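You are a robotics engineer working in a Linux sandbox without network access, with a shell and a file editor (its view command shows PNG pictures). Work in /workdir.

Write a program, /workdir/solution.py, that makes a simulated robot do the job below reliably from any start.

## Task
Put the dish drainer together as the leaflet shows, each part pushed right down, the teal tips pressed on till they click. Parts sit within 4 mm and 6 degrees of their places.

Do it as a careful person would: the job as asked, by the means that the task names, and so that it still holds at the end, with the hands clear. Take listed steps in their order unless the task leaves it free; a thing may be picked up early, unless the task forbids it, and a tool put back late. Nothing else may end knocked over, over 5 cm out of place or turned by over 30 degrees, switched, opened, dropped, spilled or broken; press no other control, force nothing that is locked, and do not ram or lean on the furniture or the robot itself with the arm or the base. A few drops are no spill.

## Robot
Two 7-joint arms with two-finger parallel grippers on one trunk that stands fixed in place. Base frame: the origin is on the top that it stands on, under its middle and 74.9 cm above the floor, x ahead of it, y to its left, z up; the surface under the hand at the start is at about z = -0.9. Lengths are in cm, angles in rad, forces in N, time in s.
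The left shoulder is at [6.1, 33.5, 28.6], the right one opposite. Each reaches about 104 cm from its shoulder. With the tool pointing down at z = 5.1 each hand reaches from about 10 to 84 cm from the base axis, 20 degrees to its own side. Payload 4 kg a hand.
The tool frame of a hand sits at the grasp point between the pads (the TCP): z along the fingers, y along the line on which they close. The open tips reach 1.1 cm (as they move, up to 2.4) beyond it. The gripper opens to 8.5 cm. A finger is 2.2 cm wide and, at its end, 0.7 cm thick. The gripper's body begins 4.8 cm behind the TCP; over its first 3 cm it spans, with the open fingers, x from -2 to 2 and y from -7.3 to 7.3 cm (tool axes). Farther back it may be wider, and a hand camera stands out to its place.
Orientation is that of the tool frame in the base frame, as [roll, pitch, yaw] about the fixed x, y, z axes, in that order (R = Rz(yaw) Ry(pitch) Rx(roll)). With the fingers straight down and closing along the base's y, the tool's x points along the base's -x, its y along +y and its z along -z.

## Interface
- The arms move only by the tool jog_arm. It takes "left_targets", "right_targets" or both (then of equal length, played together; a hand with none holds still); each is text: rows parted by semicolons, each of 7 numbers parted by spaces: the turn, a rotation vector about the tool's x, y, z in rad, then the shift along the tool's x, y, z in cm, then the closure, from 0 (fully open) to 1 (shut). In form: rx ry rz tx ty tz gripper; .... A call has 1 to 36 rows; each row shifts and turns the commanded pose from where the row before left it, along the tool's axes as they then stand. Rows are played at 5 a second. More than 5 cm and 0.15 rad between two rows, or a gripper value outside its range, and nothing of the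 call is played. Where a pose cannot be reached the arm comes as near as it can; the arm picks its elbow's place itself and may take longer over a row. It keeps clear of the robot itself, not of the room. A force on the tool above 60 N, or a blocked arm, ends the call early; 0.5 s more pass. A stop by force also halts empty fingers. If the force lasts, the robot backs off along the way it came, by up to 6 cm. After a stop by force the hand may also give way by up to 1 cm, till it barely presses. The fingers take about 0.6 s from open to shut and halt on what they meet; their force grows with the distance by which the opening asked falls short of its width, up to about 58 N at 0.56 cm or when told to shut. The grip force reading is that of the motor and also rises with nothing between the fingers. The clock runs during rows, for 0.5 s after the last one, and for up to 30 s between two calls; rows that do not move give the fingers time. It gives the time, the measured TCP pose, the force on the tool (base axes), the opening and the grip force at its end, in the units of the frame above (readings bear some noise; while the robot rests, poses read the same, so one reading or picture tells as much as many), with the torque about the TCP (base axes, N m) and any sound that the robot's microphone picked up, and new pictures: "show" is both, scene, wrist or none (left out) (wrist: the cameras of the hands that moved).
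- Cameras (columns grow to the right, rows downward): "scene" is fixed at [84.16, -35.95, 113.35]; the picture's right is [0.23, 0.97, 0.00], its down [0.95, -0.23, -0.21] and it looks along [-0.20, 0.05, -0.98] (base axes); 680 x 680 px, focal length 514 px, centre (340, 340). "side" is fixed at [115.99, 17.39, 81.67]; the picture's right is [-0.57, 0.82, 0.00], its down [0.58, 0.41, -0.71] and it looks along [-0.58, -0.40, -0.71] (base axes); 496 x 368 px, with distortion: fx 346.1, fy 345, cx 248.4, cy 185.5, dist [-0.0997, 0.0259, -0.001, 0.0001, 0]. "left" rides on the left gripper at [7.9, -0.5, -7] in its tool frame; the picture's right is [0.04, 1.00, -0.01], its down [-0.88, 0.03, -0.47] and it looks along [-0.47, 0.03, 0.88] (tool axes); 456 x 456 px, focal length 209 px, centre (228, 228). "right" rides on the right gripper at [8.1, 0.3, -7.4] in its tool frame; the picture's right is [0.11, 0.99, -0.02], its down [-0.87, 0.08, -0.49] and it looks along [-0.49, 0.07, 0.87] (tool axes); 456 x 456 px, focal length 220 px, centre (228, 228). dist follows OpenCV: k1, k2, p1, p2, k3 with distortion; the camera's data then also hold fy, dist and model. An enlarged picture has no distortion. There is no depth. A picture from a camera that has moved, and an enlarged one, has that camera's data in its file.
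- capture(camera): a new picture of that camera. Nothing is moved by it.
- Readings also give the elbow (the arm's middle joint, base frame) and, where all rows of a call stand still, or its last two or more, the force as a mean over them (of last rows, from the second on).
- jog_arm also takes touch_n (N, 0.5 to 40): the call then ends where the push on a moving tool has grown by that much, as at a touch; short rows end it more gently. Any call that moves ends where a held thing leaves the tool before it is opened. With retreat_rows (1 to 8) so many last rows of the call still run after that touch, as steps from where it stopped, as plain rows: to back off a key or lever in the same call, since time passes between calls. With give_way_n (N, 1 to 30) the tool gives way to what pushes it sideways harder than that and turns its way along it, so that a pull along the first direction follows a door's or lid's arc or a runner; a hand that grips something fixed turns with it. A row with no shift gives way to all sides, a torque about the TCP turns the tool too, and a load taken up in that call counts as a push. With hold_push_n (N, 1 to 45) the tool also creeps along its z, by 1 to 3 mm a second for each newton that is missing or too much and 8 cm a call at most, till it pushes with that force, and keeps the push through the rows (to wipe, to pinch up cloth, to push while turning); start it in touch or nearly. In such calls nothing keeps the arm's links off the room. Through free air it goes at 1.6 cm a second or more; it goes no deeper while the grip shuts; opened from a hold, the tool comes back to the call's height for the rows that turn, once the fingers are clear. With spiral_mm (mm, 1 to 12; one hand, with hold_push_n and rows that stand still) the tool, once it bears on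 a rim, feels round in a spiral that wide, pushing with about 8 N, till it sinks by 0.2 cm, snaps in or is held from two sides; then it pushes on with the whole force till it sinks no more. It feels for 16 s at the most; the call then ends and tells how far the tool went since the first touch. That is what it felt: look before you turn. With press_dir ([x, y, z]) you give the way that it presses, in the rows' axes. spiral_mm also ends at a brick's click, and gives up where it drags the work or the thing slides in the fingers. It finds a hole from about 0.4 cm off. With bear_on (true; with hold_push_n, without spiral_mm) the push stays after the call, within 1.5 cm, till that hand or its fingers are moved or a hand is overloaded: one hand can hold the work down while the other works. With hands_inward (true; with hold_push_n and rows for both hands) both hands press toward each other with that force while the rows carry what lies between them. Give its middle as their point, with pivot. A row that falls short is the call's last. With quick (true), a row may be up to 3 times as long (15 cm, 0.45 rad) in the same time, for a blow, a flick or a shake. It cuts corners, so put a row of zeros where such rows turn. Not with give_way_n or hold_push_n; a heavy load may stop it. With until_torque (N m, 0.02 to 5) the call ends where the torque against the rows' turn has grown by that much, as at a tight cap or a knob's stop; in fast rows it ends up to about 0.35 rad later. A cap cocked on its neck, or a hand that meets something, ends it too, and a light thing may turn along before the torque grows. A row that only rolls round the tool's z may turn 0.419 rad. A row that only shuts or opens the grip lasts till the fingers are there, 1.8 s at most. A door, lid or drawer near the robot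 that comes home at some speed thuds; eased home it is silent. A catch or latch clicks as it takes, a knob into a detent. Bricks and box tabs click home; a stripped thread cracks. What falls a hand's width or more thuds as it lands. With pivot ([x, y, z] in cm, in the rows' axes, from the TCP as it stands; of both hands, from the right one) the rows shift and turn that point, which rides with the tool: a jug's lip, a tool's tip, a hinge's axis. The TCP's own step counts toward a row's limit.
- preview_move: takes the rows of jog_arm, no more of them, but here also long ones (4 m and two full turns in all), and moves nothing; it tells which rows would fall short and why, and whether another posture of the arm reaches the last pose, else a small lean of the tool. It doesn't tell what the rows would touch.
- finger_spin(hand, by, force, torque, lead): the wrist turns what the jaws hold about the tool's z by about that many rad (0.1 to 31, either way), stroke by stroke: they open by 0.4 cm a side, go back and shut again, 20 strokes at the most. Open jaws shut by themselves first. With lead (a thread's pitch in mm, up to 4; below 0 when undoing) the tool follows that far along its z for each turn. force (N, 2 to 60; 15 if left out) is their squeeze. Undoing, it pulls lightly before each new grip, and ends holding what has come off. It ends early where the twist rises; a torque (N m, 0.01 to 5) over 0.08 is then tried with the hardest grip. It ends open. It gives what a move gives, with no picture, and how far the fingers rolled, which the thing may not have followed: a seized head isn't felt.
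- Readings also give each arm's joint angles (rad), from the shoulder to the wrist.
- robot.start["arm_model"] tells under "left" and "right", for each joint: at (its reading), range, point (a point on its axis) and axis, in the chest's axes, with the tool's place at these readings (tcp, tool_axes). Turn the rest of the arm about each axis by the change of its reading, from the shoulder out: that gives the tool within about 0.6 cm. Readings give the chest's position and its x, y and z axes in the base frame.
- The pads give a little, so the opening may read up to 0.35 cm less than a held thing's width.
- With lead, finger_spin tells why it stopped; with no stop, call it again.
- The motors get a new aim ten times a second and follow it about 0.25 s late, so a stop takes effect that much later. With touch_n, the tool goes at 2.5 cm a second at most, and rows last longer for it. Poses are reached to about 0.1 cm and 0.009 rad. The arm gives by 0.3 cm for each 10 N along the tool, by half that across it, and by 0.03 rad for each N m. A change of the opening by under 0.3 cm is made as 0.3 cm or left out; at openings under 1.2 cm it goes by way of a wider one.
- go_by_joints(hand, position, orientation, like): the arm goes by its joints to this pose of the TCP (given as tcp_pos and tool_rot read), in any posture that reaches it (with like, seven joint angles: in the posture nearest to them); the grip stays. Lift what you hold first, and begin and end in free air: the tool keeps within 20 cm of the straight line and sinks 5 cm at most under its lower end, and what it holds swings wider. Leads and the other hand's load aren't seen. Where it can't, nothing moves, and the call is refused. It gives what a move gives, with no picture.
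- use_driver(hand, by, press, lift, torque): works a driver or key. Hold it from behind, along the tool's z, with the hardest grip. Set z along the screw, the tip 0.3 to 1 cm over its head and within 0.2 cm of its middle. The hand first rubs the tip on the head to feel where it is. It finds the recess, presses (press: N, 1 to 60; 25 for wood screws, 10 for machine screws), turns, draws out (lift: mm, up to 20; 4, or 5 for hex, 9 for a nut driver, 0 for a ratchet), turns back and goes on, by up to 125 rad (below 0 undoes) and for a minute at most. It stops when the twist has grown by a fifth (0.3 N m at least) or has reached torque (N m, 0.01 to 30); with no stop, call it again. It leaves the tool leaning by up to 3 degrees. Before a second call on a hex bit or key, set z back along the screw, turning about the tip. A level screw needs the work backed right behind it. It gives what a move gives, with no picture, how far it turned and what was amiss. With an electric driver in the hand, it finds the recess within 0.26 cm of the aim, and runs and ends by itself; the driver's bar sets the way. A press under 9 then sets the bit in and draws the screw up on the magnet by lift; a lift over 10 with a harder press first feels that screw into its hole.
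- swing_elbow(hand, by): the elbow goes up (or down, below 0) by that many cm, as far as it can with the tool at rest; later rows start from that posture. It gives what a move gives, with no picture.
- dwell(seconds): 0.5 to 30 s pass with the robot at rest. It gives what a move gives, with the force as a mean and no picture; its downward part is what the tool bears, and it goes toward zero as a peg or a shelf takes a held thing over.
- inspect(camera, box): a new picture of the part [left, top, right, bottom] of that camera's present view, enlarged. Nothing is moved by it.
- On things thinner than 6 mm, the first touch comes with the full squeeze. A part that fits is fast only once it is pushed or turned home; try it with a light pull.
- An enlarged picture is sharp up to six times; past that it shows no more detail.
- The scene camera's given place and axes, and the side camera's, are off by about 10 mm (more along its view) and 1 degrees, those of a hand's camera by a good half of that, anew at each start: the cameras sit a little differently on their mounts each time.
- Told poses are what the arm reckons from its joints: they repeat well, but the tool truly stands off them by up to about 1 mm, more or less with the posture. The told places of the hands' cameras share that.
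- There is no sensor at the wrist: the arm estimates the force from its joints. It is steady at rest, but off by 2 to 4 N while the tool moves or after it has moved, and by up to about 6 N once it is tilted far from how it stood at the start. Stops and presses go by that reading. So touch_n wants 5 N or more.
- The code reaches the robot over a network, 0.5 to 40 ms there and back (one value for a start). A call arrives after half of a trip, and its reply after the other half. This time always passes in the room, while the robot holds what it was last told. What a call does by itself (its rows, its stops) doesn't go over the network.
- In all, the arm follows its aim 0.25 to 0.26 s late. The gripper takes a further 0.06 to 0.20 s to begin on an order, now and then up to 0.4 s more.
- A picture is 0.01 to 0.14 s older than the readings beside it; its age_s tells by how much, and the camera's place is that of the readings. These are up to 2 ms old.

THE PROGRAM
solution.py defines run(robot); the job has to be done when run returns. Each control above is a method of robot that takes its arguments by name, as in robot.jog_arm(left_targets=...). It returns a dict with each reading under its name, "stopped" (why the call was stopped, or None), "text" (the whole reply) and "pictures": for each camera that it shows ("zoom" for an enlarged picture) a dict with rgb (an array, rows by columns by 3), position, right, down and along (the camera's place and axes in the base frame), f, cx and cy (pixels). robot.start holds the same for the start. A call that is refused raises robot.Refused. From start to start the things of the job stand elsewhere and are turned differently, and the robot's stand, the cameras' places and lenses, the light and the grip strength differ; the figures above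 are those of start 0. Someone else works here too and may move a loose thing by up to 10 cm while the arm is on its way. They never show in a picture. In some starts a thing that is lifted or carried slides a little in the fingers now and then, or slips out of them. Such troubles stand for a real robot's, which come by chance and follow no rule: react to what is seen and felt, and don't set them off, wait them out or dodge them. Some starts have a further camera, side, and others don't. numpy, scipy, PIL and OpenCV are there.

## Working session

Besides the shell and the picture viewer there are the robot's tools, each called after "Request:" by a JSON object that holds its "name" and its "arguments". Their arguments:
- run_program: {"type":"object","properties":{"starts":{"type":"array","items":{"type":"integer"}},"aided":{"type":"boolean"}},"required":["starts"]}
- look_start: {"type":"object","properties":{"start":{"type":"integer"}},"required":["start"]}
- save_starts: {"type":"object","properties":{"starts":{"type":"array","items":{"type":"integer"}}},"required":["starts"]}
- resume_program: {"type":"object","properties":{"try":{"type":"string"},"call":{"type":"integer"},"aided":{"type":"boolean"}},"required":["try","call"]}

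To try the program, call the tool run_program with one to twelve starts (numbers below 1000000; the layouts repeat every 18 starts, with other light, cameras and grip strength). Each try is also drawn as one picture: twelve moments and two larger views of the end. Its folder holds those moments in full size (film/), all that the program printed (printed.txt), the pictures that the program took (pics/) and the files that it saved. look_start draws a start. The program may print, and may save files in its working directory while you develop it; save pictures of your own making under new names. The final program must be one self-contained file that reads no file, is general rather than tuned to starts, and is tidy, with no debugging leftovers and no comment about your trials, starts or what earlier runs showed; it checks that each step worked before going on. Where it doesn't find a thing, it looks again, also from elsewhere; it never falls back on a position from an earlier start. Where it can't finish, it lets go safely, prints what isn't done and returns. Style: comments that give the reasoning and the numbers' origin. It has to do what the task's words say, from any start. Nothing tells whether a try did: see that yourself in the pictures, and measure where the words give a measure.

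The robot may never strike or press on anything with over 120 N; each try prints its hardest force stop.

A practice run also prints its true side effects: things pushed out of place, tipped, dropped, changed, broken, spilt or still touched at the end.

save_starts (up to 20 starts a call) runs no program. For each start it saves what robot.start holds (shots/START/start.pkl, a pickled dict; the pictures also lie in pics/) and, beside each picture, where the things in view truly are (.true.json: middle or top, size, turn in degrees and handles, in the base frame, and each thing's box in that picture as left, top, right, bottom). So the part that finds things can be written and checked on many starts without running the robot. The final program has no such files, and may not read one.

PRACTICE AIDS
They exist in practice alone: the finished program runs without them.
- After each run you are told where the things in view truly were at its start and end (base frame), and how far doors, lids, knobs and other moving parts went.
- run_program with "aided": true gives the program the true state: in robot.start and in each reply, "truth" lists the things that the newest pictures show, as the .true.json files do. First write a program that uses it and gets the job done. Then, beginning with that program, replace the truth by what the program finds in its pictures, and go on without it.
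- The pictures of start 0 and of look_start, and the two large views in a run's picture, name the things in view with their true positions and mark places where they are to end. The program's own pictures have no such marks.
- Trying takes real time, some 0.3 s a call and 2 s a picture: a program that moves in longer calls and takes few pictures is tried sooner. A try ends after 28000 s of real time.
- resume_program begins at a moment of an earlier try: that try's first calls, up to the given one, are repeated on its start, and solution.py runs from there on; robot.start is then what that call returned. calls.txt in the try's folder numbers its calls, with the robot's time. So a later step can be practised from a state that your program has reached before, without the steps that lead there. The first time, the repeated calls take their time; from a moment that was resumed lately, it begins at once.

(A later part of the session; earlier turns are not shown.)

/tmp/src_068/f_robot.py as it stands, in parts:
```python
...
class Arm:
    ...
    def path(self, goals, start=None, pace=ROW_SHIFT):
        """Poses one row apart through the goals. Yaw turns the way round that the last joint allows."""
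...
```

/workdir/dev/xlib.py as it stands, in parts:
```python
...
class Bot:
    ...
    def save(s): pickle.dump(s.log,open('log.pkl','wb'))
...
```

Request:
{"name": "run_program", "arguments": {"starts": [117,118,119,120,121,122,123,124,125,126,127,128]}}

```text
start 117: the program ran to its end; ended at 1263 s after 966 calls; force stops 0; side effects: none; picture: runs/068_start117/film.png
truly, at the start (base frame, cm): drainer base middle [48.1, 2.8, 1.2], turned 89.0 degrees; tall black hoop middle [55.2, -17.8, 5.3], turned -128.0 degrees; tall black hoop middle [42.3, -24.3, 5.3], turned -61.0 degrees; tall black hoop middle [55.4, -25.1, 5.3], turned 72.0 degrees; low teal hoop middle [44.7, -32.0, 3.6], turned 74.0 degrees; low teal hoop middle [44.4, -19.5, 3.6], turned 116.0 degrees; low teal hoop middle [53.7, -29.7, 3.6], turned -88.0 degrees; black peg middle [59.9, 26.9, 4.7], turned -36.0 degrees; black peg middle [55.9, 27.4, 4.7], turned -116.0 degrees; black peg middle [52.5, 24.9, 4.7], turned -117.0 degrees; black peg middle [44.1, 28.9, 4.7], turned -12.0 degrees; cutlery holder middle [50.4, 37.7, 4.3], turned -103.0 degrees; black divider middle [61.8, 37.8, 5.3], turned 84.0 degrees; teal tip middle [60.4, 31.6, 1.0], turned 140.0 degrees; teal tip middle [55.7, 30.5, 1.0], turned -53.0 degrees; teal tip middle [53.0, 29.3, 1.0], turned 44.0 degrees
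truly, at the end (base frame, cm): drainer base middle [48.0, 2.9, 1.2], turned 89.0 degrees; tall black hoop middle [44.8, -9.6, 6.2], turned -92.0 degrees; tall black hoop middle [44.9, -4.1, 6.2], turned -92.0 degrees; tall black hoop middle [44.8, -6.9, 6.2], turned 89.0 degrees; low teal hoop middle [45.1, 4.1, 4.5], turned 89.0 degrees; low teal hoop middle [45.0, -1.5, 4.5], turned 89.0 degrees; low teal hoop middle [45.0, 1.5, 4.5], turned -91.0 degrees; black peg middle [54.6, 7.1, 5.6], turned -70.0 degrees; black peg middle [54.5, 1.7, 5.6], turned -145.0 degrees; black peg middle [54.2, -9.1, 5.6], turned -149.0 degrees; black peg middle [54.3, -3.7, 5.6], turned -44.0 degrees; cutlery holder middle [45.3, 12.8, 5.2], turned -91.0 degrees; black divider middle [45.3, 12.8, 6.6], turned -91.0 degrees; teal tip middle [54.5, 1.7, 10.3], turned 168.0 degrees; teal tip middle [54.2, -9.1, 10.2], turned -10.0 degrees; teal tip middle [54.6, 7.1, 10.3], turned 70.0 degrees
Trying anew, as the tall hoop does not stand in its place.
Trying anew, as the tall hoop is no longer where it was.
The dish drainer is put together.

start 118: the program ran to its end; ended at 946 s after 729 calls; force stops 0; side effects: none; picture: runs/068_start118/film.png
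truly, at the start (base frame, cm): drainer base middle [49.2, -2.9, 1.2], turned 88.0 degrees; tall black hoop middle [53.6, -42.0, 5.5], turned -97.0 degrees; tall black hoop middle [65.6, -37.7, 5.5], turned -123.0 degrees; tall black hoop middle [53.6, -34.6, 5.5], turned -66.0 degrees; low teal hoop middle [63.1, -31.2, 3.7], turned 92.0 degrees; low teal hoop middle [61.8, -27.2, 3.7], turned 102.0 degrees; low teal hoop middle [52.7, -28.4, 3.7], turned -59.0 degrees; black peg middle [68.1, 21.8, 5.0], turned 20.0 degrees; black peg middle [59.4, 21.5, 5.0], turned 163.0 degrees; black peg middle [56.5, 20.4, 5.0], turned -88.0 degrees; black peg middle [51.3, 20.7, 5.0], turned 129.0 degrees; cutlery holder middle [56.3, 32.9, 4.5], turned 114.0 degrees; black divider middle [67.3, 32.8, 5.6], turned 87.0 degrees; teal tip middle [67.0, 27.6, 1.0], turned 149.0 degrees; teal tip middle [62.8, 24.6, 1.0], turned 19.0 degrees; teal tip middle [55.8, 26.0, 1.0], turned 82.0 degrees
truly, at the end (base frame, cm): drainer base middle [49.0, -3.1, 1.2], turned 88.0 degrees; tall black hoop middle [45.6, -10.5, 6.5], turned -92.0 degrees; tall black hoop middle [45.5, -16.2, 6.6], turned -92.0 degrees; tall black hoop middle [45.5, -13.4, 6.5], turned -92.0 degrees; low teal hoop middle [45.7, -7.6, 4.7], turned 88.0 degrees; low teal hoop middle [45.9, -1.7, 4.7], turned 88.0 degrees; low teal hoop middle [45.8, -4.7, 4.7], turned -92.0 degrees; black peg middle [56.0, 1.3, 5.9], turned 3.0 degrees; black peg middle [55.6, -10.0, 5.9], turned 116.0 degrees; black peg middle [55.8, -4.4, 5.9], turned -105.0 degrees; black peg middle [55.4, -15.7, 5.9], turned 95.0 degrees; cutlery holder middle [46.2, 7.4, 5.4], turned 88.0 degrees; black divider middle [46.2, 7.4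, 6.9], turned -92.0 degrees; teal tip middle [55.8, -4.4, 10.8], turned -109.0 degrees; teal tip middle [55.4, -15.7, 10.8], turned 92.0 degrees; teal tip middle [55.6, -10.0, 10.8], turned 140.0 degrees
The dish drainer is put together.

start 119: the program ran to its end; ended at 1041 s after 760 calls; force stops 0; side effects: none; picture: runs/068_start119/film.png
truly, at the start (base frame, cm): drainer base middle [56.1, -5.5, 1.1], turned 111.0 degrees; tall black hoop middle [67.7, -40.3, 5.4], turned -58.0 degrees; tall black hoop middle [79.2, -32.5, 5.4], turned -15.0 degrees; tall black hoop middle [66.4, -26.9, 5.4], turned -88.0 degrees; low teal hoop middle [79.6, -38.0, 3.6], turned 130.0 degrees; low teal hoop middle [66.1, -31.3, 3.6], turned 79.0 degrees; low teal hoop middle [76.1, -24.3, 3.6], turned -97.0 degrees; black peg middle [68.2, 19.8, 4.8], turned 53.0 degrees; black peg middle [62.8, 23.2, 4.8], turned -65.0 degrees; black peg middle [57.1, 21.1, 4.8], turned -143.0 degrees; black peg middle [53.5, 20.1, 4.8], turned -135.0 degrees; cutlery holder middle [56.2, 33.7, 4.4], turned -101.0 degrees; black divider middle [65.5, 34.4, 5.5], turned 104.0 degrees; teal tip middle [68.3, 27.5, 0.9], turned -4.0 degrees; teal tip middle [61.2, 26.2, 0.9], turned -118.0 degrees; teal tip middle [57.9, 24.9, 0.9], turned -55.0 degrees
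truly, at the end (base frame, cm): drainer base middle [55.8, -5.7, 1.1], turned 111.0 degrees; tall black hoop middle [56.5, -16.5, 6.3], turned -69.0 degrees; tall black hoop middle [57.6, -19.2, 6.4], turned -69.0 degrees; tall black hoop middle [55.5, -13.8, 6.3], turned -70.0 degrees; low teal hoop middle [54.5, -11.0, 4.5], turned 110.0 degrees; low teal hoop middle [53.5, -8.4, 4.5], turned 111.0 degrees; low teal hoop middle [52.4, -5.6, 4.6], turned -70.0 degrees; black peg middle [62.5, -4.2, 5.8], turned 30.0 degrees; black peg middle [60.5, 1.1, 5.8], turned -74.0 degrees; black peg middle [64.6, -9.5, 5.8], turned -168.0 degrees; black peg middle [66.6, -14.9, 5.8], turned -160.0 degrees; cutlery holder middle [49.2, 2.9, 5.3], turned -69.0 degrees; black divider middle [49.2, 2.9, 6.8], turned 111.0 degrees; teal tip middle [64.6, -9.5, 10.6], turned -21.0 degrees; teal tip middle [62.5, -4.2, 10.7], turned -67.0 degrees; teal tip middle [60.5, 1.1, 10.7], turned -34.0 degrees
The dish drainer is put together.

start 120: the simulator could not run this start; take another

start 121: the program ran to its end; ended at 1110 s after 816 calls; force stops 0; side effects: none; picture: runs/068_start121/film.png
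truly, at the start (base frame, cm): drainer base middle [52.3, -9.9, 0.8], turned 89.0 degrees; tall black hoop middle [48.8, -40.1, 5.1], turned 7.0 degrees; tall black hoop middle [59.8, -41.2, 5.1], turned 0.0 degrees; tall black hoop middle [60.3, -31.8, 5.1], turned 86.0 degrees; low teal hoop middle [58.8, -47.6, 3.3], turned -97.0 degrees; low teal hoop middle [47.7, -46.1, 3.3], turned -120.0 degrees; low teal hoop middle [48.6, -33.7, 3.3], turned 92.0 degrees; black peg middle [70.7, 13.3, 4.5], turned -76.0 degrees; black peg middle [65.8, 11.9, 4.5], turned 31.0 degrees; black peg middle [60.7, 14.0, 4.5], turned -33.0 degrees; black peg middle [55.0, 14.0, 4.5], turned 17.0 degrees; cutlery holder middle [57.9, 25.3, 4.1], turned -100.0 degrees; black divider middle [71.3, 24.6, 5.2], turned 87.0 degrees; teal tip middle [69.0, 16.5, 0.6], turned 170.0 degrees; teal tip middle [65.8, 15.5, 0.6], turned 107.0 degrees; teal tip middle [62.1, 18.5, 0.6], turned 76.0 degrees
truly, at the end (base frame, cm): drainer base middle [52.1, -9.9, 0.8], turned 89.0 degrees; tall black hoop middle [48.8, -20.1, 6.0], turned 89.0 degrees; tall black hoop middle [48.8, -23.0, 6.1], turned 89.0 degrees; tall black hoop middle [48.9, -17.2, 6.0], turned 89.0 degrees; low teal hoop middle [49.0, -8.6, 4.3], turned -91.0 degrees; low teal hoop middle [48.9, -14.4, 4.2], turned -91.0 degrees; low teal hoop middle [49.0, -11.5, 4.2], turned 89.0 degrees; black peg middle [59.0, -5.3, 5.5], turned -92.0 degrees; black peg middle [58.9, -11.0, 5.5], turned 0.0 degrees; black peg middle [58.8, -16.7, 5.5], turned -64.0 degrees; black peg middle [58.7, -22.4, 5.5], turned -13.0 degrees; cutlery holder middle [49.2, 0.6, 5.0], turned -91.0 degrees; black divider middle [49.2, 0.6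, 6.5], turned 89.0 degrees; teal tip middle [58.9, -11.0, 10.3], turned -132.0 degrees; teal tip middle [58.8, -16.7, 10.3], turned 1.0 degrees; teal tip middle [58.7, -22.3, 10.3], turned 1.0 degrees
The dish drainer is put together.

start 122: the program ran to its end; ended at 954 s after 728 calls; force stops 0; side effects: none; picture: runs/068_start122/film.png
truly, at the start (base frame, cm): drainer base middle [55.1, 6.4, 1.0], turned 92.0 degrees; tall black hoop middle [57.3, -27.6, 5.0], turned -137.0 degrees; tall black hoop middle [69.6, -20.5, 5.0], turned 135.0 degrees; tall black hoop middle [61.6, -16.3, 5.0], turned -91.0 degrees; low teal hoop middle [68.7, -30.7, 3.3], turned 57.0 degrees; low teal hoop middle [60.0, -23.1, 3.3], turned -160.0 degrees; low teal hoop middle [67.8, -25.3, 3.3], turned 96.0 degrees; black peg middle [64.1, 36.6, 4.4], turned 18.0 degrees; black peg middle [61.8, 33.7, 4.4], turned -151.0 degrees; black peg middle [55.5, 29.2, 4.4], turned 130.0 degrees; black peg middle [52.0, 30.0, 4.4], turned 51.0 degrees; cutlery holder middle [50.1, 39.5, 4.0], turned -26.0 degrees; black divider middle [56.7, 46.1, 5.0], turned 126.0 degrees; teal tip middle [59.9, 42.1, 0.8], turned -9.0 degrees; teal tip middle [59.0, 36.5, 0.8], turned 62.0 degrees; teal tip middle [55.0, 34.7, 0.8], turned 63.0 degrees
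truly, at the end (base frame, cm): drainer base middle [55.1, 6.4, 1.0], turned 92.0 degrees; tall black hoop middle [52.5, -3.3, 5.8], turned -88.0 degrees; tall black hoop middle [52.6, -6.0, 5.8], turned 92.0 degrees; tall black hoop middle [52.4, -0.6, 5.8], turned -88.0 degrees; low teal hoop middle [52.2, 7.5, 4.1], turned 92.0 degrees; low teal hoop middle [52.3, 4.8, 4.1], turned -88.0 degrees; low teal hoop middle [52.4, 2.1, 4.1], turned 92.0 degrees; black peg middle [61.5, 5.6, 5.3], turned -24.0 degrees; black peg middle [61.2, 10.9, 5.3], turned -180.0 degrees; black peg middle [61.5, 0.4, 5.3], turned 102.0 degrees; black peg middle [61.7, -4.9, 5.3], turned 21.0 degrees; cutlery holder middle [52.0, 15.9, 4.9], turned -88.0 degrees; black divider middle [52.0, 15.9, 6.2], turned 92.0 degrees; teal tip middle [61.7, -4.8, 9.8], turned 53.0 degrees; teal tip middle [61.1, 11.0, 9.8], turned 139.0 degrees; teal tip middle [61.5, 5.6, 9.8], turned 124.0 degrees
The dish drainer is put together.

start 123: the program ran to its end; ended at 956 s after 729 calls; force stops 0; side effects: none; picture: runs/068_start123/film.png
truly, at the start (base frame, cm): drainer base middle [46.0, -5.8, 1.3], turned 80.0 degrees; tall black hoop middle [45.9, -43.5, 5.7], turned 42.0 degrees; tall black hoop middle [57.7, -39.3, 5.7], turned -33.0 degrees; tall black hoop middle [56.6, -30.2, 5.7], turned 95.0 degrees; low teal hoop middle [56.9, -35.3, 3.8], turned 123.0 degrees; low teal hoop middle [46.0, -36.9, 3.8], turned 24.0 degrees; low teal hoop middle [45.1, -30.5, 3.8], turned 98.0 degrees; black peg middle [60.2, 16.0, 5.1], turned 29.0 degrees; black peg middle [56.3, 17.3, 5.1], turned -148.0 degrees; black peg middle [50.2, 15.3, 5.1], turned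 -174.0 degrees; black peg middle [47.6, 17.6, 5.1], turned -152.0 degrees; cutlery holder middle [49.4, 28.3, 4.6], turned 111.0 degrees; black divider middle [61.1, 28.4, 5.7], turned 104.0 degrees; teal tip middle [63.1, 18.1, 1.1], turned -179.0 degrees; teal tip middle [56.4, 20.5, 1.1], turned 108.0 degrees; teal tip middle [52.8, 22.3, 1.1], turned -37.0 degrees
truly, at the end (base frame, cm): drainer base middle [46.0, -5.8, 1.3], turned 80.0 degrees; tall black hoop middle [41.0, -15.5, 6.6], turned 80.0 degrees; tall black hoop middle [40.5, -18.4, 6.6], turned -100.0 degrees; tall black hoop middle [41.6, -12.7, 6.6], turned 80.0 degrees; low teal hoop middle [42.1, -9.8, 4.8], turned 80.0 degrees; low teal hoop middle [43.1, -4.0, 4.8], turned 80.0 degrees; low teal hoop middle [42.6, -6.9, 4.8], turned 80.0 degrees; black peg middle [51.5, -13.7, 6.0], turned 4.0 degrees; black peg middle [50.5, -19.3, 6.0], turned 171.0 degrees; black peg middle [53.6, -2.5, 6.0], turned 160.0 degrees; black peg middle [52.5, -8.1, 6.0], turned -177.0 degrees; cutlery holder middle [44.8, 5.0, 5.5], turned 80.0 degrees; black divider middle [44.8, 5.0, 7.1], turned 79.0 degrees; teal tip middle [53.6, -2.5, 10.9], turned -55.0 degrees; teal tip middle [51.5, -13.7, 11.0], turned 172.0 degrees; teal tip middle [52.5, -8.1, 10.9], turned 29.0 degrees
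The dish drainer is put together.

start 124: the program ran to its end; ended at 1021 s after 784 calls; force stops 0; side effects: none; picture: runs/068_start124/film.png
truly, at the start (base frame, cm): drainer base middle [44.9, 13.6, 1.1], turned 114.0 degrees; tall black hoop middle [62.6, -19.5, 5.0], turned 180.0 degrees; tall black hoop middle [72.0, -13.6, 5.0], turned -5.0 degrees; tall black hoop middle [64.5, -5.2, 5.0], turned -54.0 degrees; low teal hoop middle [68.7, -8.5, 3.4], turned -178.0 degrees; low teal hoop middle [59.8, -15.8, 3.4], turned -32.0 degrees; low teal hoop middle [55.9, -11.7, 3.4], turned 108.0 degrees; black peg middle [44.0, 42.4, 4.5], turned -155.0 degrees; black peg middle [40.5, 38.4, 4.5], turned 10.0 degrees; black peg middle [37.5, 34.7, 4.5], turned -127.0 degrees; black peg middle [33.0, 32.2, 4.5], turned 51.0 degrees; cutlery holder middle [28.3, 45.1, 4.1], turned -62.0 degrees; black divider middle [37.2, 51.9, 5.1], turned 130.0 degrees; teal tip middle [44.7, 46.0, 0.9], turned -118.0 degrees; teal tip middle [40.1, 42.4, 0.9], turned -32.0 degrees; teal tip middle [34.4, 42.1, 0.9], turned 151.0 degrees
truly, at the end (base frame, cm): drainer base middle [44.8, 13.5, 1.1], turned 114.0 degrees; tall black hoop middle [46.0, 3.8, 5.9], turned 114.0 degrees; tall black hoop middle [47.0, 1.3, 5.9], turned -67.0 degrees; tall black hoop middle [44.9, 6.2, 5.9], turned -66.0 degrees; low teal hoop middle [42.8, 11.0, 4.2], turned 114.0 degrees; low teal hoop middle [43.9, 8.6, 4.2], turned -66.0 degrees; low teal hoop middle [41.8, 13.5, 4.2], turned 114.0 degrees; black peg middle [55.0, 5.6, 5.3], turned 154.0 degrees; black peg middle [48.8, 19.9, 5.3], turned -28.0 degrees; black peg middle [50.9, 15.2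, 5.3], turned -149.0 degrees; black peg middle [52.9, 10.4, 5.3], turned 28.0 degrees; cutlery holder middle [38.4, 21.1, 4.9], turned -66.0 degrees; black divider middle [38.4, 21.1, 6.3], turned 115.0 degrees; teal tip middle [52.9, 10.3, 9.8], turned -140.0 degrees; teal tip middle [55.0, 5.6, 9.8], turned 52.0 degrees; teal tip middle [50.9, 15.2, 9.9], turned -156.0 degrees
Trying anew, as the left arm stopped in row 6 (left hand): the held thing left the tool; the commanded pose is now the measured one.
The dish drainer is put together.

start 125: the program ran to its end; ended at 1014 s after 776 calls; force stops 0; side effects: none; picture: runs/068_start125/film.png
truly, at the start (base frame, cm): drainer base middle [53.6, -4.6, 1.2], turned 94.0 degrees; tall black hoop middle [69.0, -39.5, 5.4], turned -54.0 degrees; tall black hoop middle [55.9, -37.9, 5.4], turned 141.0 degrees; tall black hoop middle [54.7, -32.2, 5.4], turned 151.0 degrees; low teal hoop middle [58.9, -42.4, 3.6], turned -81.0 degrees; low teal hoop middle [65.0, -34.4, 3.6], turned -43.0 degrees; low teal hoop middle [65.5, -29.2, 3.6], turned -79.0 degrees; black peg middle [70.2, 22.0, 4.9], turned 157.0 degrees; black peg middle [67.5, 23.7, 4.9], turned 29.0 degrees; black peg middle [62.8, 19.9, 4.9], turned 42.0 degrees; black peg middle [55.2, 18.0, 4.9], turned -11.0 degrees; cutlery holder middle [57.0, 32.7, 4.4], turned -75.0 degrees; black divider middle [68.4, 35.1, 5.5], turned 107.0 degrees; teal tip middle [70.4, 29.6, 1.0], turned 10.0 degrees; teal tip middle [63.6, 25.8, 1.0], turned 115.0 degrees; teal tip middle [59.2, 26.7, 1.0], turned 97.0 degrees
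truly, at the end (base frame, cm): drainer base middle [53.6, -4.7, 1.2], turned 94.0 degrees; tall black hoop middle [51.3, -18.0, 6.4], turned -86.0 degrees; tall black hoop middle [51.2, -15.2, 6.4], turned 94.0 degrees; tall black hoop middle [51.0, -12.3, 6.4], turned 94.0 degrees; low teal hoop middle [50.8, -9.4, 4.6], turned -87.0 degrees; low teal hoop middle [50.4, -3.7, 4.6], turned -87.0 degrees; low teal hoop middle [50.6, -6.6, 4.6], turned -87.0 degrees; black peg middle [60.0, 0.3, 5.8], turned 146.0 degrees; black peg middle [60.4, -5.3, 5.8], turned 3.0 degrees; black peg middle [61.1, -16.6, 5.8], turned 16.0 degrees; black peg middle [60.8, -10.9, 5.8], turned -37.0 degrees; cutlery holder middle [49.8, 5.3, 5.3], turned -86.0 degrees; black divider middle [49.8, 5.3, 6.8], turned 93.0 degrees; teal tip middle [60.0, 0.3, 10.6], turned 89.0 degrees; teal tip middle [60.4, -5.3, 10.6], turned 163.0 degrees; teal tip middle [60.8, -11.0, 10.7], turned 126.0 degrees
Trying anew, as the left arm stopped in row 4 (left hand): the held thing left the tool; the commanded pose is now the measured one.
The dish drainer is put together.

start 126: the program ran to its end; ended at 1042 s after 763 calls; force stops 0; side effects: none; picture: runs/068_start126/film.png
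truly, at the start (base frame, cm): drainer base middle [53.0, -26.4, 0.7], turned 82.0 degrees; tall black hoop middle [43.4, -63.4, 5.0], turned -64.0 degrees; tall black hoop middle [56.0, -59.5, 5.0], turned 16.0 degrees; tall black hoop middle [46.3, -51.5, 5.0], turned -157.0 degrees; low teal hoop middle [50.5, -66.2, 3.2], turned -94.0 degrees; low teal hoop middle [44.0, -56.4, 3.2], turned -106.0 degrees; low teal hoop middle [55.7, -52.1, 3.2], turned -103.0 degrees; black peg middle [72.2, -4.5, 4.5], turned 10.0 degrees; black peg middle [67.6, -1.9, 4.5], turned 67.0 degrees; black peg middle [62.6, -1.7, 4.5], turned -170.0 degrees; black peg middle [54.8, -4.5, 4.5], turned 169.0 degrees; cutlery holder middle [62.6, 7.9, 4.0], turned -83.0 degrees; black divider middle [73.5, 8.4, 5.1], turned 83.0 degrees; teal tip middle [71.3, -0.9, 0.5], turned 178.0 degrees; teal tip middle [66.7, 1.7, 0.5], turned 162.0 degrees; teal tip middle [63.0, 2.8, 0.5], turned 111.0 degrees
truly, at the end (base frame, cm): drainer base middle [52.5, -26.5, 0.7], turned 81.0 degrees; tall black hoop middle [47.6, -39.2, 6.1], turned -98.0 degrees; tall black hoop middle [48.0, -36.3, 6.0], turned 81.0 degrees; tall black hoop middle [48.4, -33.4, 6.0], turned -98.0 degrees; low teal hoop middle [49.6, -24.8, 4.2], turned -98.0 degrees; low teal hoop middle [49.2, -27.7, 4.2], turned -99.0 degrees; low teal hoop middle [48.8, -30.6, 4.2], turned -99.0 degrees; black peg middle [60.0, -22.9, 5.4], turned -13.0 degrees; black peg middle [59.2, -28.5, 5.4], turned 44.0 degrees; black peg middle [58.3, -34.2, 5.4], turned 152.0 degrees; black peg middle [57.4, -39.8, 5.4], turned 127.0 degrees; cutlery holder middle [50.9, -15.7, 4.9], turned -99.0 degrees; black divider middle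 [50.9, -15.7, 6.4], turned 82.0 degrees; teal tip middle [59.2, -28.5, 10.3], turned 64.0 degrees; teal tip middle [60.0, -22.9, 10.3], turned 78.0 degrees; teal tip middle [58.3, -34.2, 10.3], turned 42.0 degrees
The dish drainer is put together.

start 127: the program ran to its end; ended at 1009 s after 766 calls; force stops 0; side effects: none; picture: runs/068_start127/film.png
truly, at the start (base frame, cm): drainer base middle [49.9, -9.2, 0.7], turned 84.0 degrees; tall black hoop middle [54.6, -39.3, 4.9], turned -125.0 degrees; tall black hoop middle [65.3, -39.1, 4.9], turned 68.0 degrees; tall black hoop middle [56.3, -34.5, 4.9], turned 74.0 degrees; low teal hoop middle [68.8, -44.8, 3.1], turned -123.0 degrees; low teal hoop middle [57.5, -46.2, 3.1], turned -112.0 degrees; low teal hoop middle [65.9, -33.7, 3.1], turned -96.0 degrees; black peg middle [62.2, 26.1, 4.3], turned 38.0 degrees; black peg middle [59.1, 24.2, 4.3], turned 67.0 degrees; black peg middle [55.7, 21.4, 4.3], turned 22.0 degrees; black peg middle [51.6, 18.9, 4.3], turned -37.0 degrees; cutlery holder middle [48.4, 30.1, 3.9], turned -58.0 degrees; black divider middle [56.9, 34.9, 4.9], turned 124.0 degrees; teal tip middle [60.3, 30.9, 0.5], turned -141.0 degrees; teal tip middle [56.2, 27.2, 0.5], turned -85.0 degrees; teal tip middle [53.7, 25.2, 0.5], turned 19.0 degrees
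truly, at the end (base frame, cm): drainer base middle [49.9, -9.2, 0.7], turned 84.0 degrees; tall black hoop middle [45.7, -21.6, 5.8], turned -95.0 degrees; tall black hoop middle [45.9, -18.8, 5.8], turned 85.0 degrees; tall black hoop middle [46.2, -16.1, 5.8], turned 85.0 degrees; low teal hoop middle [47.0, -7.7, 4.0], turned -95.0 degrees; low teal hoop middle [46.7, -10.5, 4.0], turned -96.0 degrees; low teal hoop middle [46.5, -13.2, 4.0], turned -95.0 degrees; black peg middle [56.3, -10.8, 5.2], turned 4.0 degrees; black peg middle [56.9, -5.3, 5.2], turned 46.0 degrees; black peg middle [55.3, -21.7, 5.2], turned -13.0 degrees; black peg middle [55.8, -16.3, 5.2], turned -72.0 degrees; cutlery holder middle [47.9, 1.1, 4.8], turned -96.0 degrees; black divider middle [47.9, 1.1, 6.2], turned -95.0 degrees; teal tip middle [56.9, -5.3, 9.9], turned -70.0 degrees; teal tip middle [55.8, -16.3, 9.9], turned -16.0 degrees; teal tip middle [56.3, -10.8, 9.9], turned 88.0 degrees
Trying anew, as the divider is no longer where it was.
The dish drainer is put together.

start 128: the program ran to its end; ended at 1388 s after 1032 calls; force stops 0; side effects: none; picture: runs/068_start128/film.png
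truly, at the start (base frame, cm): drainer base middle [42.2, 2.1, 0.8], turned 84.0 degrees; tall black hoop middle [58.5, -34.1, 4.7], turned 156.0 degrees; tall black hoop middle [44.1, -32.7, 4.7], turned 48.0 degrees; tall black hoop middle [45.3, -26.9, 4.7], turned -106.0 degrees; low teal hoop middle [52.1, -24.5, 3.1], turned -75.0 degrees; low teal hoop middle [47.0, -38.0, 3.1], turned 59.0 degrees; low teal hoop middle [53.9, -31.3, 3.1], turned 116.0 degrees; black peg middle [56.8, 29.2, 4.2], turned 178.0 degrees; black peg middle [50.5, 29.9, 4.2], turned 10.0 degrees; black peg middle [46.2, 30.1, 4.2], turned -125.0 degrees; black peg middle [43.2, 30.9, 4.2], turned -161.0 degrees; cutlery holder middle [48.3, 41.1, 3.8], turned 93.0 degrees; black divider middle [59.7, 38.3, 4.7], turned 73.0 degrees; teal tip middle [58.4, 32.7, 0.6], turned 27.0 degrees; teal tip middle [52.5, 33.9, 0.6], turned -62.0 degrees; teal tip middle [48.3, 34.7, 0.6], turned 58.0 degrees
truly, at the end (base frame, cm): drainer base middle [41.8, 1.8, 0.8], turned 84.0 degrees; tall black hoop middle [37.7, -9.9, 5.5], turned 84.0 degrees; tall black hoop middle [38.0, -7.3, 5.6], turned 84.0 degrees; tall black hoop middle [38.3, -4.6, 5.6], turned -96.0 degrees; low teal hoop middle [39.2, 3.3, 3.9], turned -96.0 degrees; low teal hoop middle [38.6, -2.1, 4.0], turned 84.0 degrees; low teal hoop middle [38.9, 0.5, 3.9], turned 84.0 degrees; black peg middle [48.5, 5.3, 5.0], turned 139.0 degrees; black peg middle [47.3, -5.0, 5.0], turned -26.0 degrees; black peg middle [47.9, 0.2, 5.0], turned -162.0 degrees; black peg middle [46.7, -10.1, 5.0], turned 148.0 degrees; cutlery holder middle [40.0, 11.4, 4.6], turned 84.0 degrees; black divider middle [40.0, 11.4, 6.0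], turned -96.0 degrees; teal tip middle [47.3, -5.0, 9.4], turned 50.0 degrees; teal tip middle [47.9, 0.2, 9.4], turned -23.0 degrees; teal tip middle [46.7, -10.1, 9.4], turned 112.0 degrees
Trying anew, as the fingers missed the tip.
The dish drainer is put together.
```

```bash
cd /workdir/runs; ls 068_start117 068_start117/film | head -40; ls 068_start117/pics | tail -4; head -3 068_start117/calls.txt
```

```text
068_start117:
calls.txt
film
film.png
pics
printed.txt
solution.py

068_start117/film:
00_0s.png
01_77s.png
02_102s.png
03_166s.png
04_246s.png
05_306s.png
06_421s.png
07_520s.png
08_722s.png
09_992s.png
10_1100s.png
11_1263s.png
998_zoom.json
998_zoom.png
999_zoom.json
999_zoom.png
1 1.3 s jog_arm
2 2.8 s jog_arm
3 10.8 s go_by_joints
```

View /workdir/runs/068_start117/film.png

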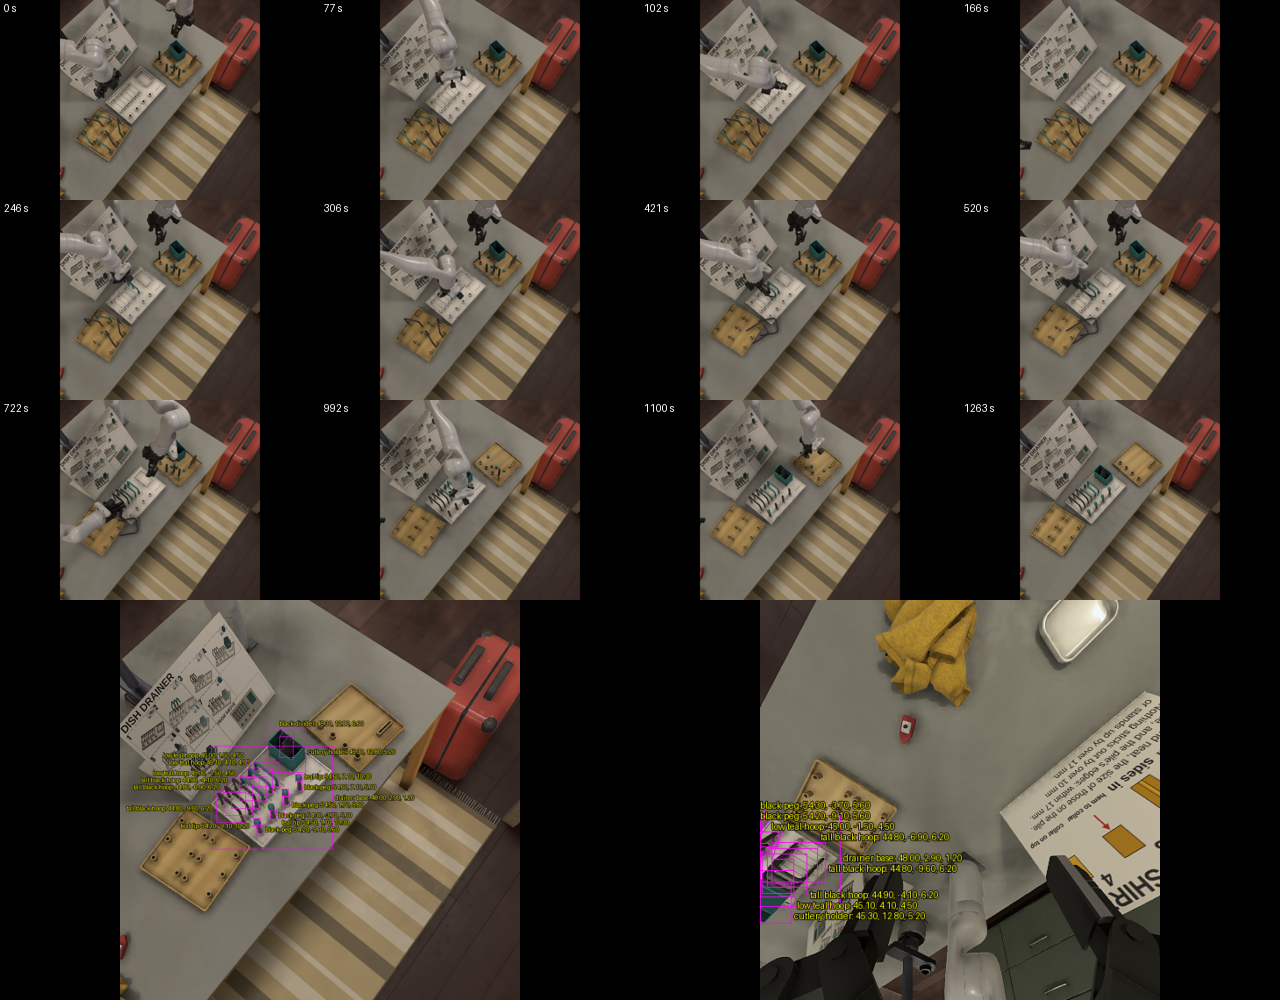

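```bash
cd /workdir/dev; cat > endviews.py <<'EOF'
# endviews.py GLOB -> /tmp/m.png : the program's last close picture of each run
import glob,sys,re,os
from PIL import Image,ImageDraw
runs=[d for d in sorted(glob.glob('/workdir/runs/'+sys.argv[1])) if os.path.isdir(d+'/pics')]
back=int(sys.argv[2]) if len(sys.argv)>2 else 0
W=420; M=Image.new('RGB',(W*4,W*((len(runs)+3)//4)))
for i,d in enumerate(runs):
    f=sorted(glob.glob(d+'/film/11_*'))[0]
    im=Image.open(f).convert('RGB')
    import numpy as np
    a=np.asarray(im).astype(float); teal=(a[...,1]>1.25*a[...,0])&(a[...,2]>1.15*a[...,0])&(a[...,1]>35)&(abs(a[...,1]-a[...,2])<0.2*a[...,1])
    from scipy import ndimage
    s=ndimage.uniform_filter(teal.astype(float),90); y,x=np.unravel_index(s.argmax(),s.shape)
    im=im.crop((x-120,y-120,x+120,y+120)).resize((W,W),Image.LANCZOS); ImageDraw.Draw(im).text((4,4),d[-3:],fill='yellow')
    M.paste(im,(W*(i%4),W*(i//4)))
M.save('/tmp/m.png')
EOF
python3 endviews.py '068*'
cat > meas.py <<'EOF'
# true end places against the leaflet's, from the lines pasted on stdin
import sys,re,numpy as np
from scipy.optimize import least_squares
P={'tall':[(-12.8+2.8*i,3,1.4+5.2) for i in range(3)],'low':[(-12.8+2.8*i,3,1.4+3.45) for i in range(3,6)],
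 'peg':[(-12+5.5*i,-6.6,1.4+4.65) for i in range(4)],'holder':[(10,3,1.4+4.25)],'div':[(10,3,1.8+5.27)],'tip':[(-12+5.5*i,-6.6,1.4+8.5+.9) for i in range(4)]}
K=['tall']*3+['low']*3+['peg']*4+['holder','div']+['tip']*3
for l in sys.stdin:
    n,rest=l.split(':'); v=np.array([[float(x) for x in g.split(',')] for g in rest.split(';')[1:]]); b=[float(x) for x in rest.split(';')[0].split(',')]
    def res(p):
        c,s=np.cos(p[3]),np.sin(p[3]); R=np.array([[c,-s,0],[s,c,0],[0,0,1]])
        return np.array([min(((q-(R@np.array(m)*p[4]+p[:3])) for m in P[k]),key=np.linalg.norm) for k,q in zip(K,v)])
    p=least_squares(lambda p:np.r_[res(p).ravel(),5*(p[:2]-b[:2]),5*(p[2]+0.93*p[4]*0+1.6*p[4]-b[2])],[b[0],b[1],b[2]-1.6,np.radians(b[3]),1]).x
    r=res(p); d=np.linalg.norm(r,axis=1); print(n,'scale %.3f worst %.1f mm (%s) highest %.1f mm'%(p[4],10*d.max(),K[d.argmax()],10*r[:,2].max()))
EOF
python3 meas.py <<'EOF'
117:48.0,2.9,1.2,89;44.8,-9.6,6.2;44.9,-4.1,6.2;44.8,-6.9,6.2;45.1,4.1,4.5;45.0,-1.5,4.5;45.0,1.5,4.5;54.6,7.1,5.6;54.5,1.7,5.6;54.2,-9.1,5.6;54.3,-3.7,5.6;45.3,12.8,5.2;45.3,12.8,6.6;54.5,1.7,10.3;54.2,-9.1,10.2;54.6,7.1,10.3
118:49.0,-3.1,1.2,88;45.6,-10.5,6.5;45.5,-16.2,6.6;45.5,-13.4,6.5;45.7,-7.6,4.7;45.9,-1.7,4.7;45.8,-4.7,4.7;56.0,1.3,5.9;55.6,-10.0,5.9;55.8,-4.4,5.9;55.4,-15.7,5.9;46.2,7.4,5.4;46.2,7.4,6.9;55.8,-4.4,10.8;55.4,-15.7,10.8;55.6,-10.0,10.8
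119:55.8,-5.7,1.1,111;56.5,-16.5,6.3;57.6,-19.2,6.4;55.5,-13.8,6.3;54.5,-11.0,4.5;53.5,-8.4,4.5;52.4,-5.6,4.6;62.5,-4.2,5.8;60.5,1.1,5.8;64.6,-9.5,5.8;66.6,-14.9,5.8;49.2,2.9,5.3;49.2,2.9,6.8;64.6,-9.5,10.6;62.5,-4.2,10.7;60.5,1.1,10.7
121:52.1,-9.9,0.8,89;48.8,-20.1,6.0;48.8,-23.0,6.1;48.9,-17.2,6.0;49.0,-8.6,4.3;48.9,-14.4,4.2;49.0,-11.5,4.2;59.0,-5.3,5.5;58.9,-11.0,5.5;58.8,-16.7,5.5;58.7,-22.4,5.5;49.2,0.6,5.0;49.2,0.6,6.5;58.9,-11.0,10.3;58.8,-16.7,10.3;58.7,-22.3,10.3
122:55.1,6.4,1.0,92;52.5,-3.3,5.8;52.6,-6.0,5.8;52.4,-0.6,5.8;52.2,7.5,4.1;52.3,4.8,4.1;52.4,2.1,4.1;61.5,5.6,5.3;61.2,10.9,5.3;61.5,0.4,5.3;61.7,-4.9,5.3;52.0,15.9,4.9;52.0,15.9,6.2;61.7,-4.8,9.8;61.1,11.0,9.8;61.5,5.6,9.8
123:46.0,-5.8,1.3,80;41.0,-15.5,6.6;40.5,-18.4,6.6;41.6,-12.7,6.6;42.1,-9.8,4.8;43.1,-4.0,4.8;42.6,-6.9,4.8;51.5,-13.7,6.0;50.5,-19.3,6.0;53.6,-2.5,6.0;52.5,-8.1,6.0;44.8,5.0,5.5;44.8,5.0,7.1;53.6,-2.5,10.9;51.5,-13.7,11.0;52.5,-8.1,10.9
124:44.8,13.5,1.1,114;46.0,3.8,5.9;47.0,1.3,5.9;44.9,6.2,5.9;42.8,11.0,4.2;43.9,8.6,4.2;41.8,13.5,4.2;55.0,5.6,5.3;48.8,19.9,5.3;50.9,15.2,5.3;52.9,10.4,5.3;38.4,21.1,4.9;38.4,21.1,6.3;52.9,10.3,9.8;55.0,5.6,9.8;50.9,15.2,9.9
125:53.6,-4.7,1.2,94;51.3,-18.0,6.4;51.2,-15.2,6.4;51.0,-12.3,6.4;50.8,-9.4,4.6;50.4,-3.7,4.6;50.6,-6.6,4.6;60.0,0.3,5.8;60.4,-5.3,5.8;61.1,-16.6,5.8;60.8,-10.9,5.8;49.8,5.3,5.3;49.8,5.3,6.8;60.0,0.3,10.6;60.4,-5.3,10.6;60.8,-11.0,10.7
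126:52.5,-26.5,0.7,81;47.6,-39.2,6.1;48.0,-36.3,6.0;48.4,-33.4,6.0;49.6,-24.8,4.2;49.2,-27.7,4.2;48.8,-30.6,4.2;60.0,-22.9,5.4;59.2,-28.5,5.4;58.3,-34.2,5.4;57.4,-39.8,5.4;50.9,-15.7,4.9;50.9,-15.7,6.4;59.2,-28.5,10.3;60.0,-22.9,10.3;58.3,-34.2,10.3
127:49.9,-9.2,0.7,84;45.7,-21.6,5.8;45.9,-18.8,5.8;46.2,-16.1,5.8;47.0,-7.7,4.0;46.7,-10.5,4.0;46.5,-13.2,4.0;56.3,-10.8,5.2;56.9,-5.3,5.2;55.3,-21.7,5.2;55.8,-16.3,5.2;47.9,1.1,4.8;47.9,1.1,6.2;56.9,-5.3,9.9;55.8,-16.3,9.9;56.3,-10.8,9.9
128:41.8,1.8,0.8,84;37.7,-9.9,5.5;38.0,-7.3,5.6;38.3,-4.6,5.6;39.2,3.3,3.9;38.6,-2.1,4.0;38.9,0.5,3.9;48.5,5.3,5.0;47.3,-5.0,5.0;47.9,0.2,5.0;46.7,-10.1,5.0;40.0,11.4,4.6;40.0,11.4,6.0;47.3,-5.0,9.4;47.9,0.2,9.4;46.7,-10.1,9.4
EOF
```

```text
117 scale 0.985 worst 1.7 mm (low) highest 0.8 mm
118 scale 1.039 worst 2.0 mm (tall) highest 1.8 mm
119 scale 1.038 worst 1.2 mm (low) highest 1.1 mm
121 scale 1.034 worst 1.3 mm (tall) highest 1.2 mm
122 scale 0.956 worst 2.1 mm (tip) highest 0.4 mm
123 scale 1.043 worst 1.0 mm (tall) highest 0.8 mm
124 scale 0.945 worst 1.2 mm (tip) highest 1.0 mm
125 scale 1.027 worst 0.9 mm (holder) highest 0.6 mm
126 scale 1.041 worst 2.0 mm (tall) highest 1.7 mm
127 scale 1.000 worst 1.0 mm (tall) highest 0.8 mm
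128 scale 0.940 worst 1.6 mm (low) highest 1.3 mmTraceback (most recent call last):
  File "/workdir/dev/endviews.py", line 8, in <module>
    f=sorted(glob.glob(d+'/film/11_*'))[0]
      ~~~~~~~~~~~~~~~~~~~~~~~~~~~~~~~~~^^^
IndexError: list index out of range
```

View /tmp/m.png

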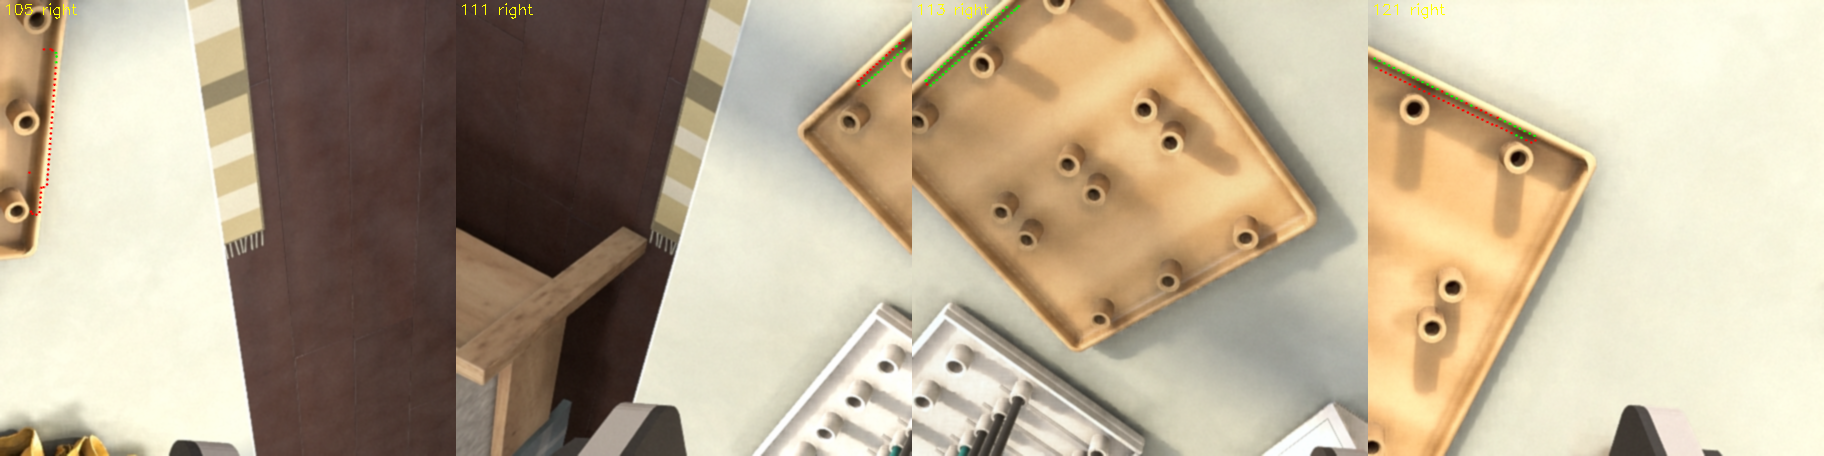

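```bash
cd /workdir/dev; cmp ../solution.py /tmp/final_068.py && echo same; for d in ../runs/068*; do echo $d $(ls $d/film 2>/dev/null | tail -1); done; sed -i "s#glob.glob(d+'/film/11_\*'))\[0\]#glob.glob(d+'/film/*.png'))[-1]#; s#os.path.isdir(d+'/pics')#glob.glob(d+'/film/*.png')#; s#/tmp/m.png'#/tmp/ends.png'#" endviews.py; python3 endviews.py '068*' && ls -la /tmp/ends.png
```

```text
same
../runs/068_start117 11_1263s.png
../runs/068_start118 11_946s.png
../runs/068_start119 11_1041s.png
../runs/068_start120
../runs/068_start121 11_1110s.png
../runs/068_start122 11_954s.png
../runs/068_start123 11_956s.png
../runs/068_start124 11_1021s.png
../runs/068_start125 11_1014s.png
../runs/068_start126 11_1042s.png
../runs/068_start127 11_1009s.png
../runs/068_start128 11_1388s.png
-rw-r--r-- 1 agent agent 2171102 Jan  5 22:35 /tmp/ends.png
```

View /tmp/ends.png

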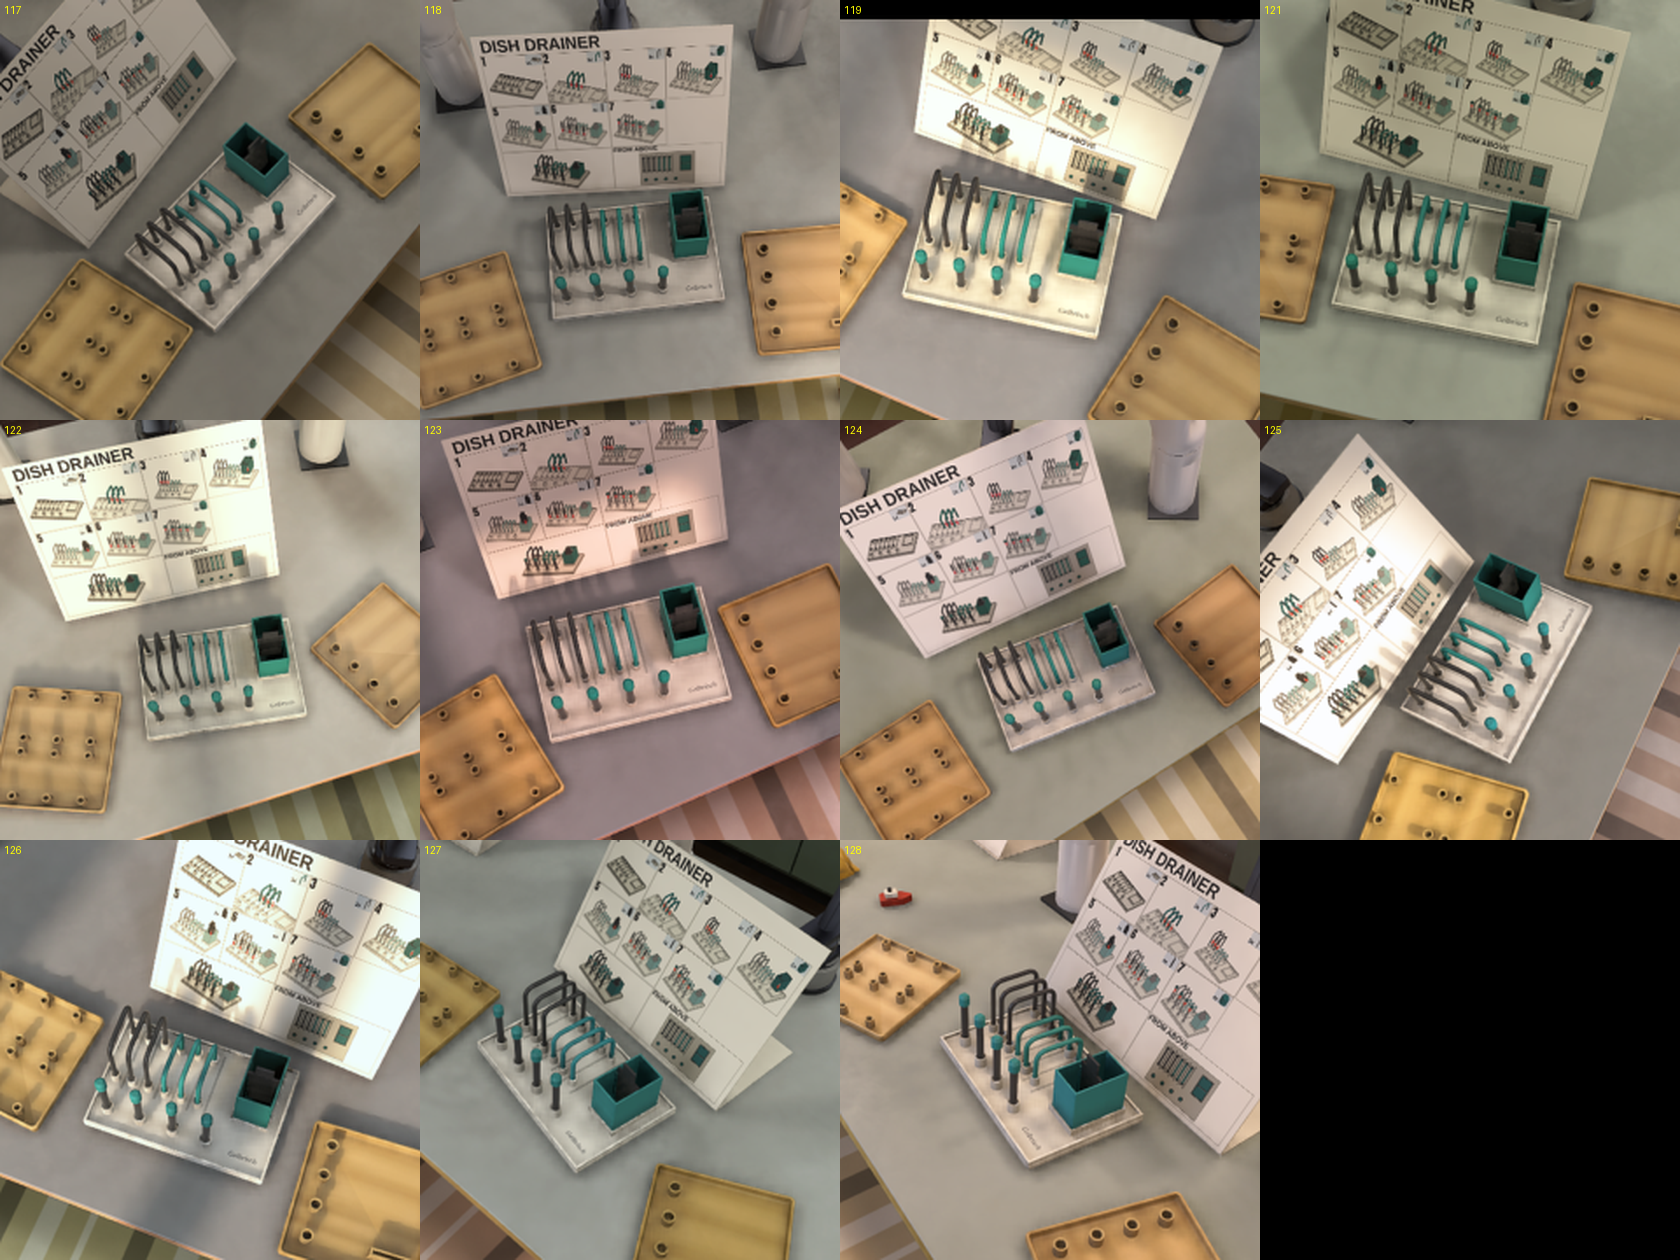

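```bash
cd /workdir/runs/068_start117; cat printed.txt; ls pics | grep png | wc -l; cat pics/999_zoom.json | head -c 600; echo; python3 - <<'EOF'
from PIL import Image,ImageDraw
import glob
fs=sorted(glob.glob('film/*.png'))[4:10]
M=Image.new('RGB',(1500,1000))
for i,f in enumerate(fs):
    im=Image.open(f).convert('RGB'); w=im.size[0]/400
    im=im.crop((0,int(110*w),int(230*w),int(340*w))).resize((500,500),Image.LANCZOS); ImageDraw.Draw(im).text((4,4),f,fill='yellow'); M.paste(im,(500*(i%3),500*(i//3)))
M.save('/tmp/f117.png')
EOF
```

```text
Trying anew, as the tall hoop does not stand in its place.
Trying anew, as the tall hoop is no longer where it was.
The dish drainer is put together.
404
{"position": [57.53, -4.07, 40.98], "right": [-0.5552, -0.83, 0.0519], "down": [-0.7372, 0.52, 0.4315], "along": [-0.3851, 0.2014, -0.9006], "f": 851.7, "cx": 50.7, "cy": 619.7, "age_s": 0.048}
```

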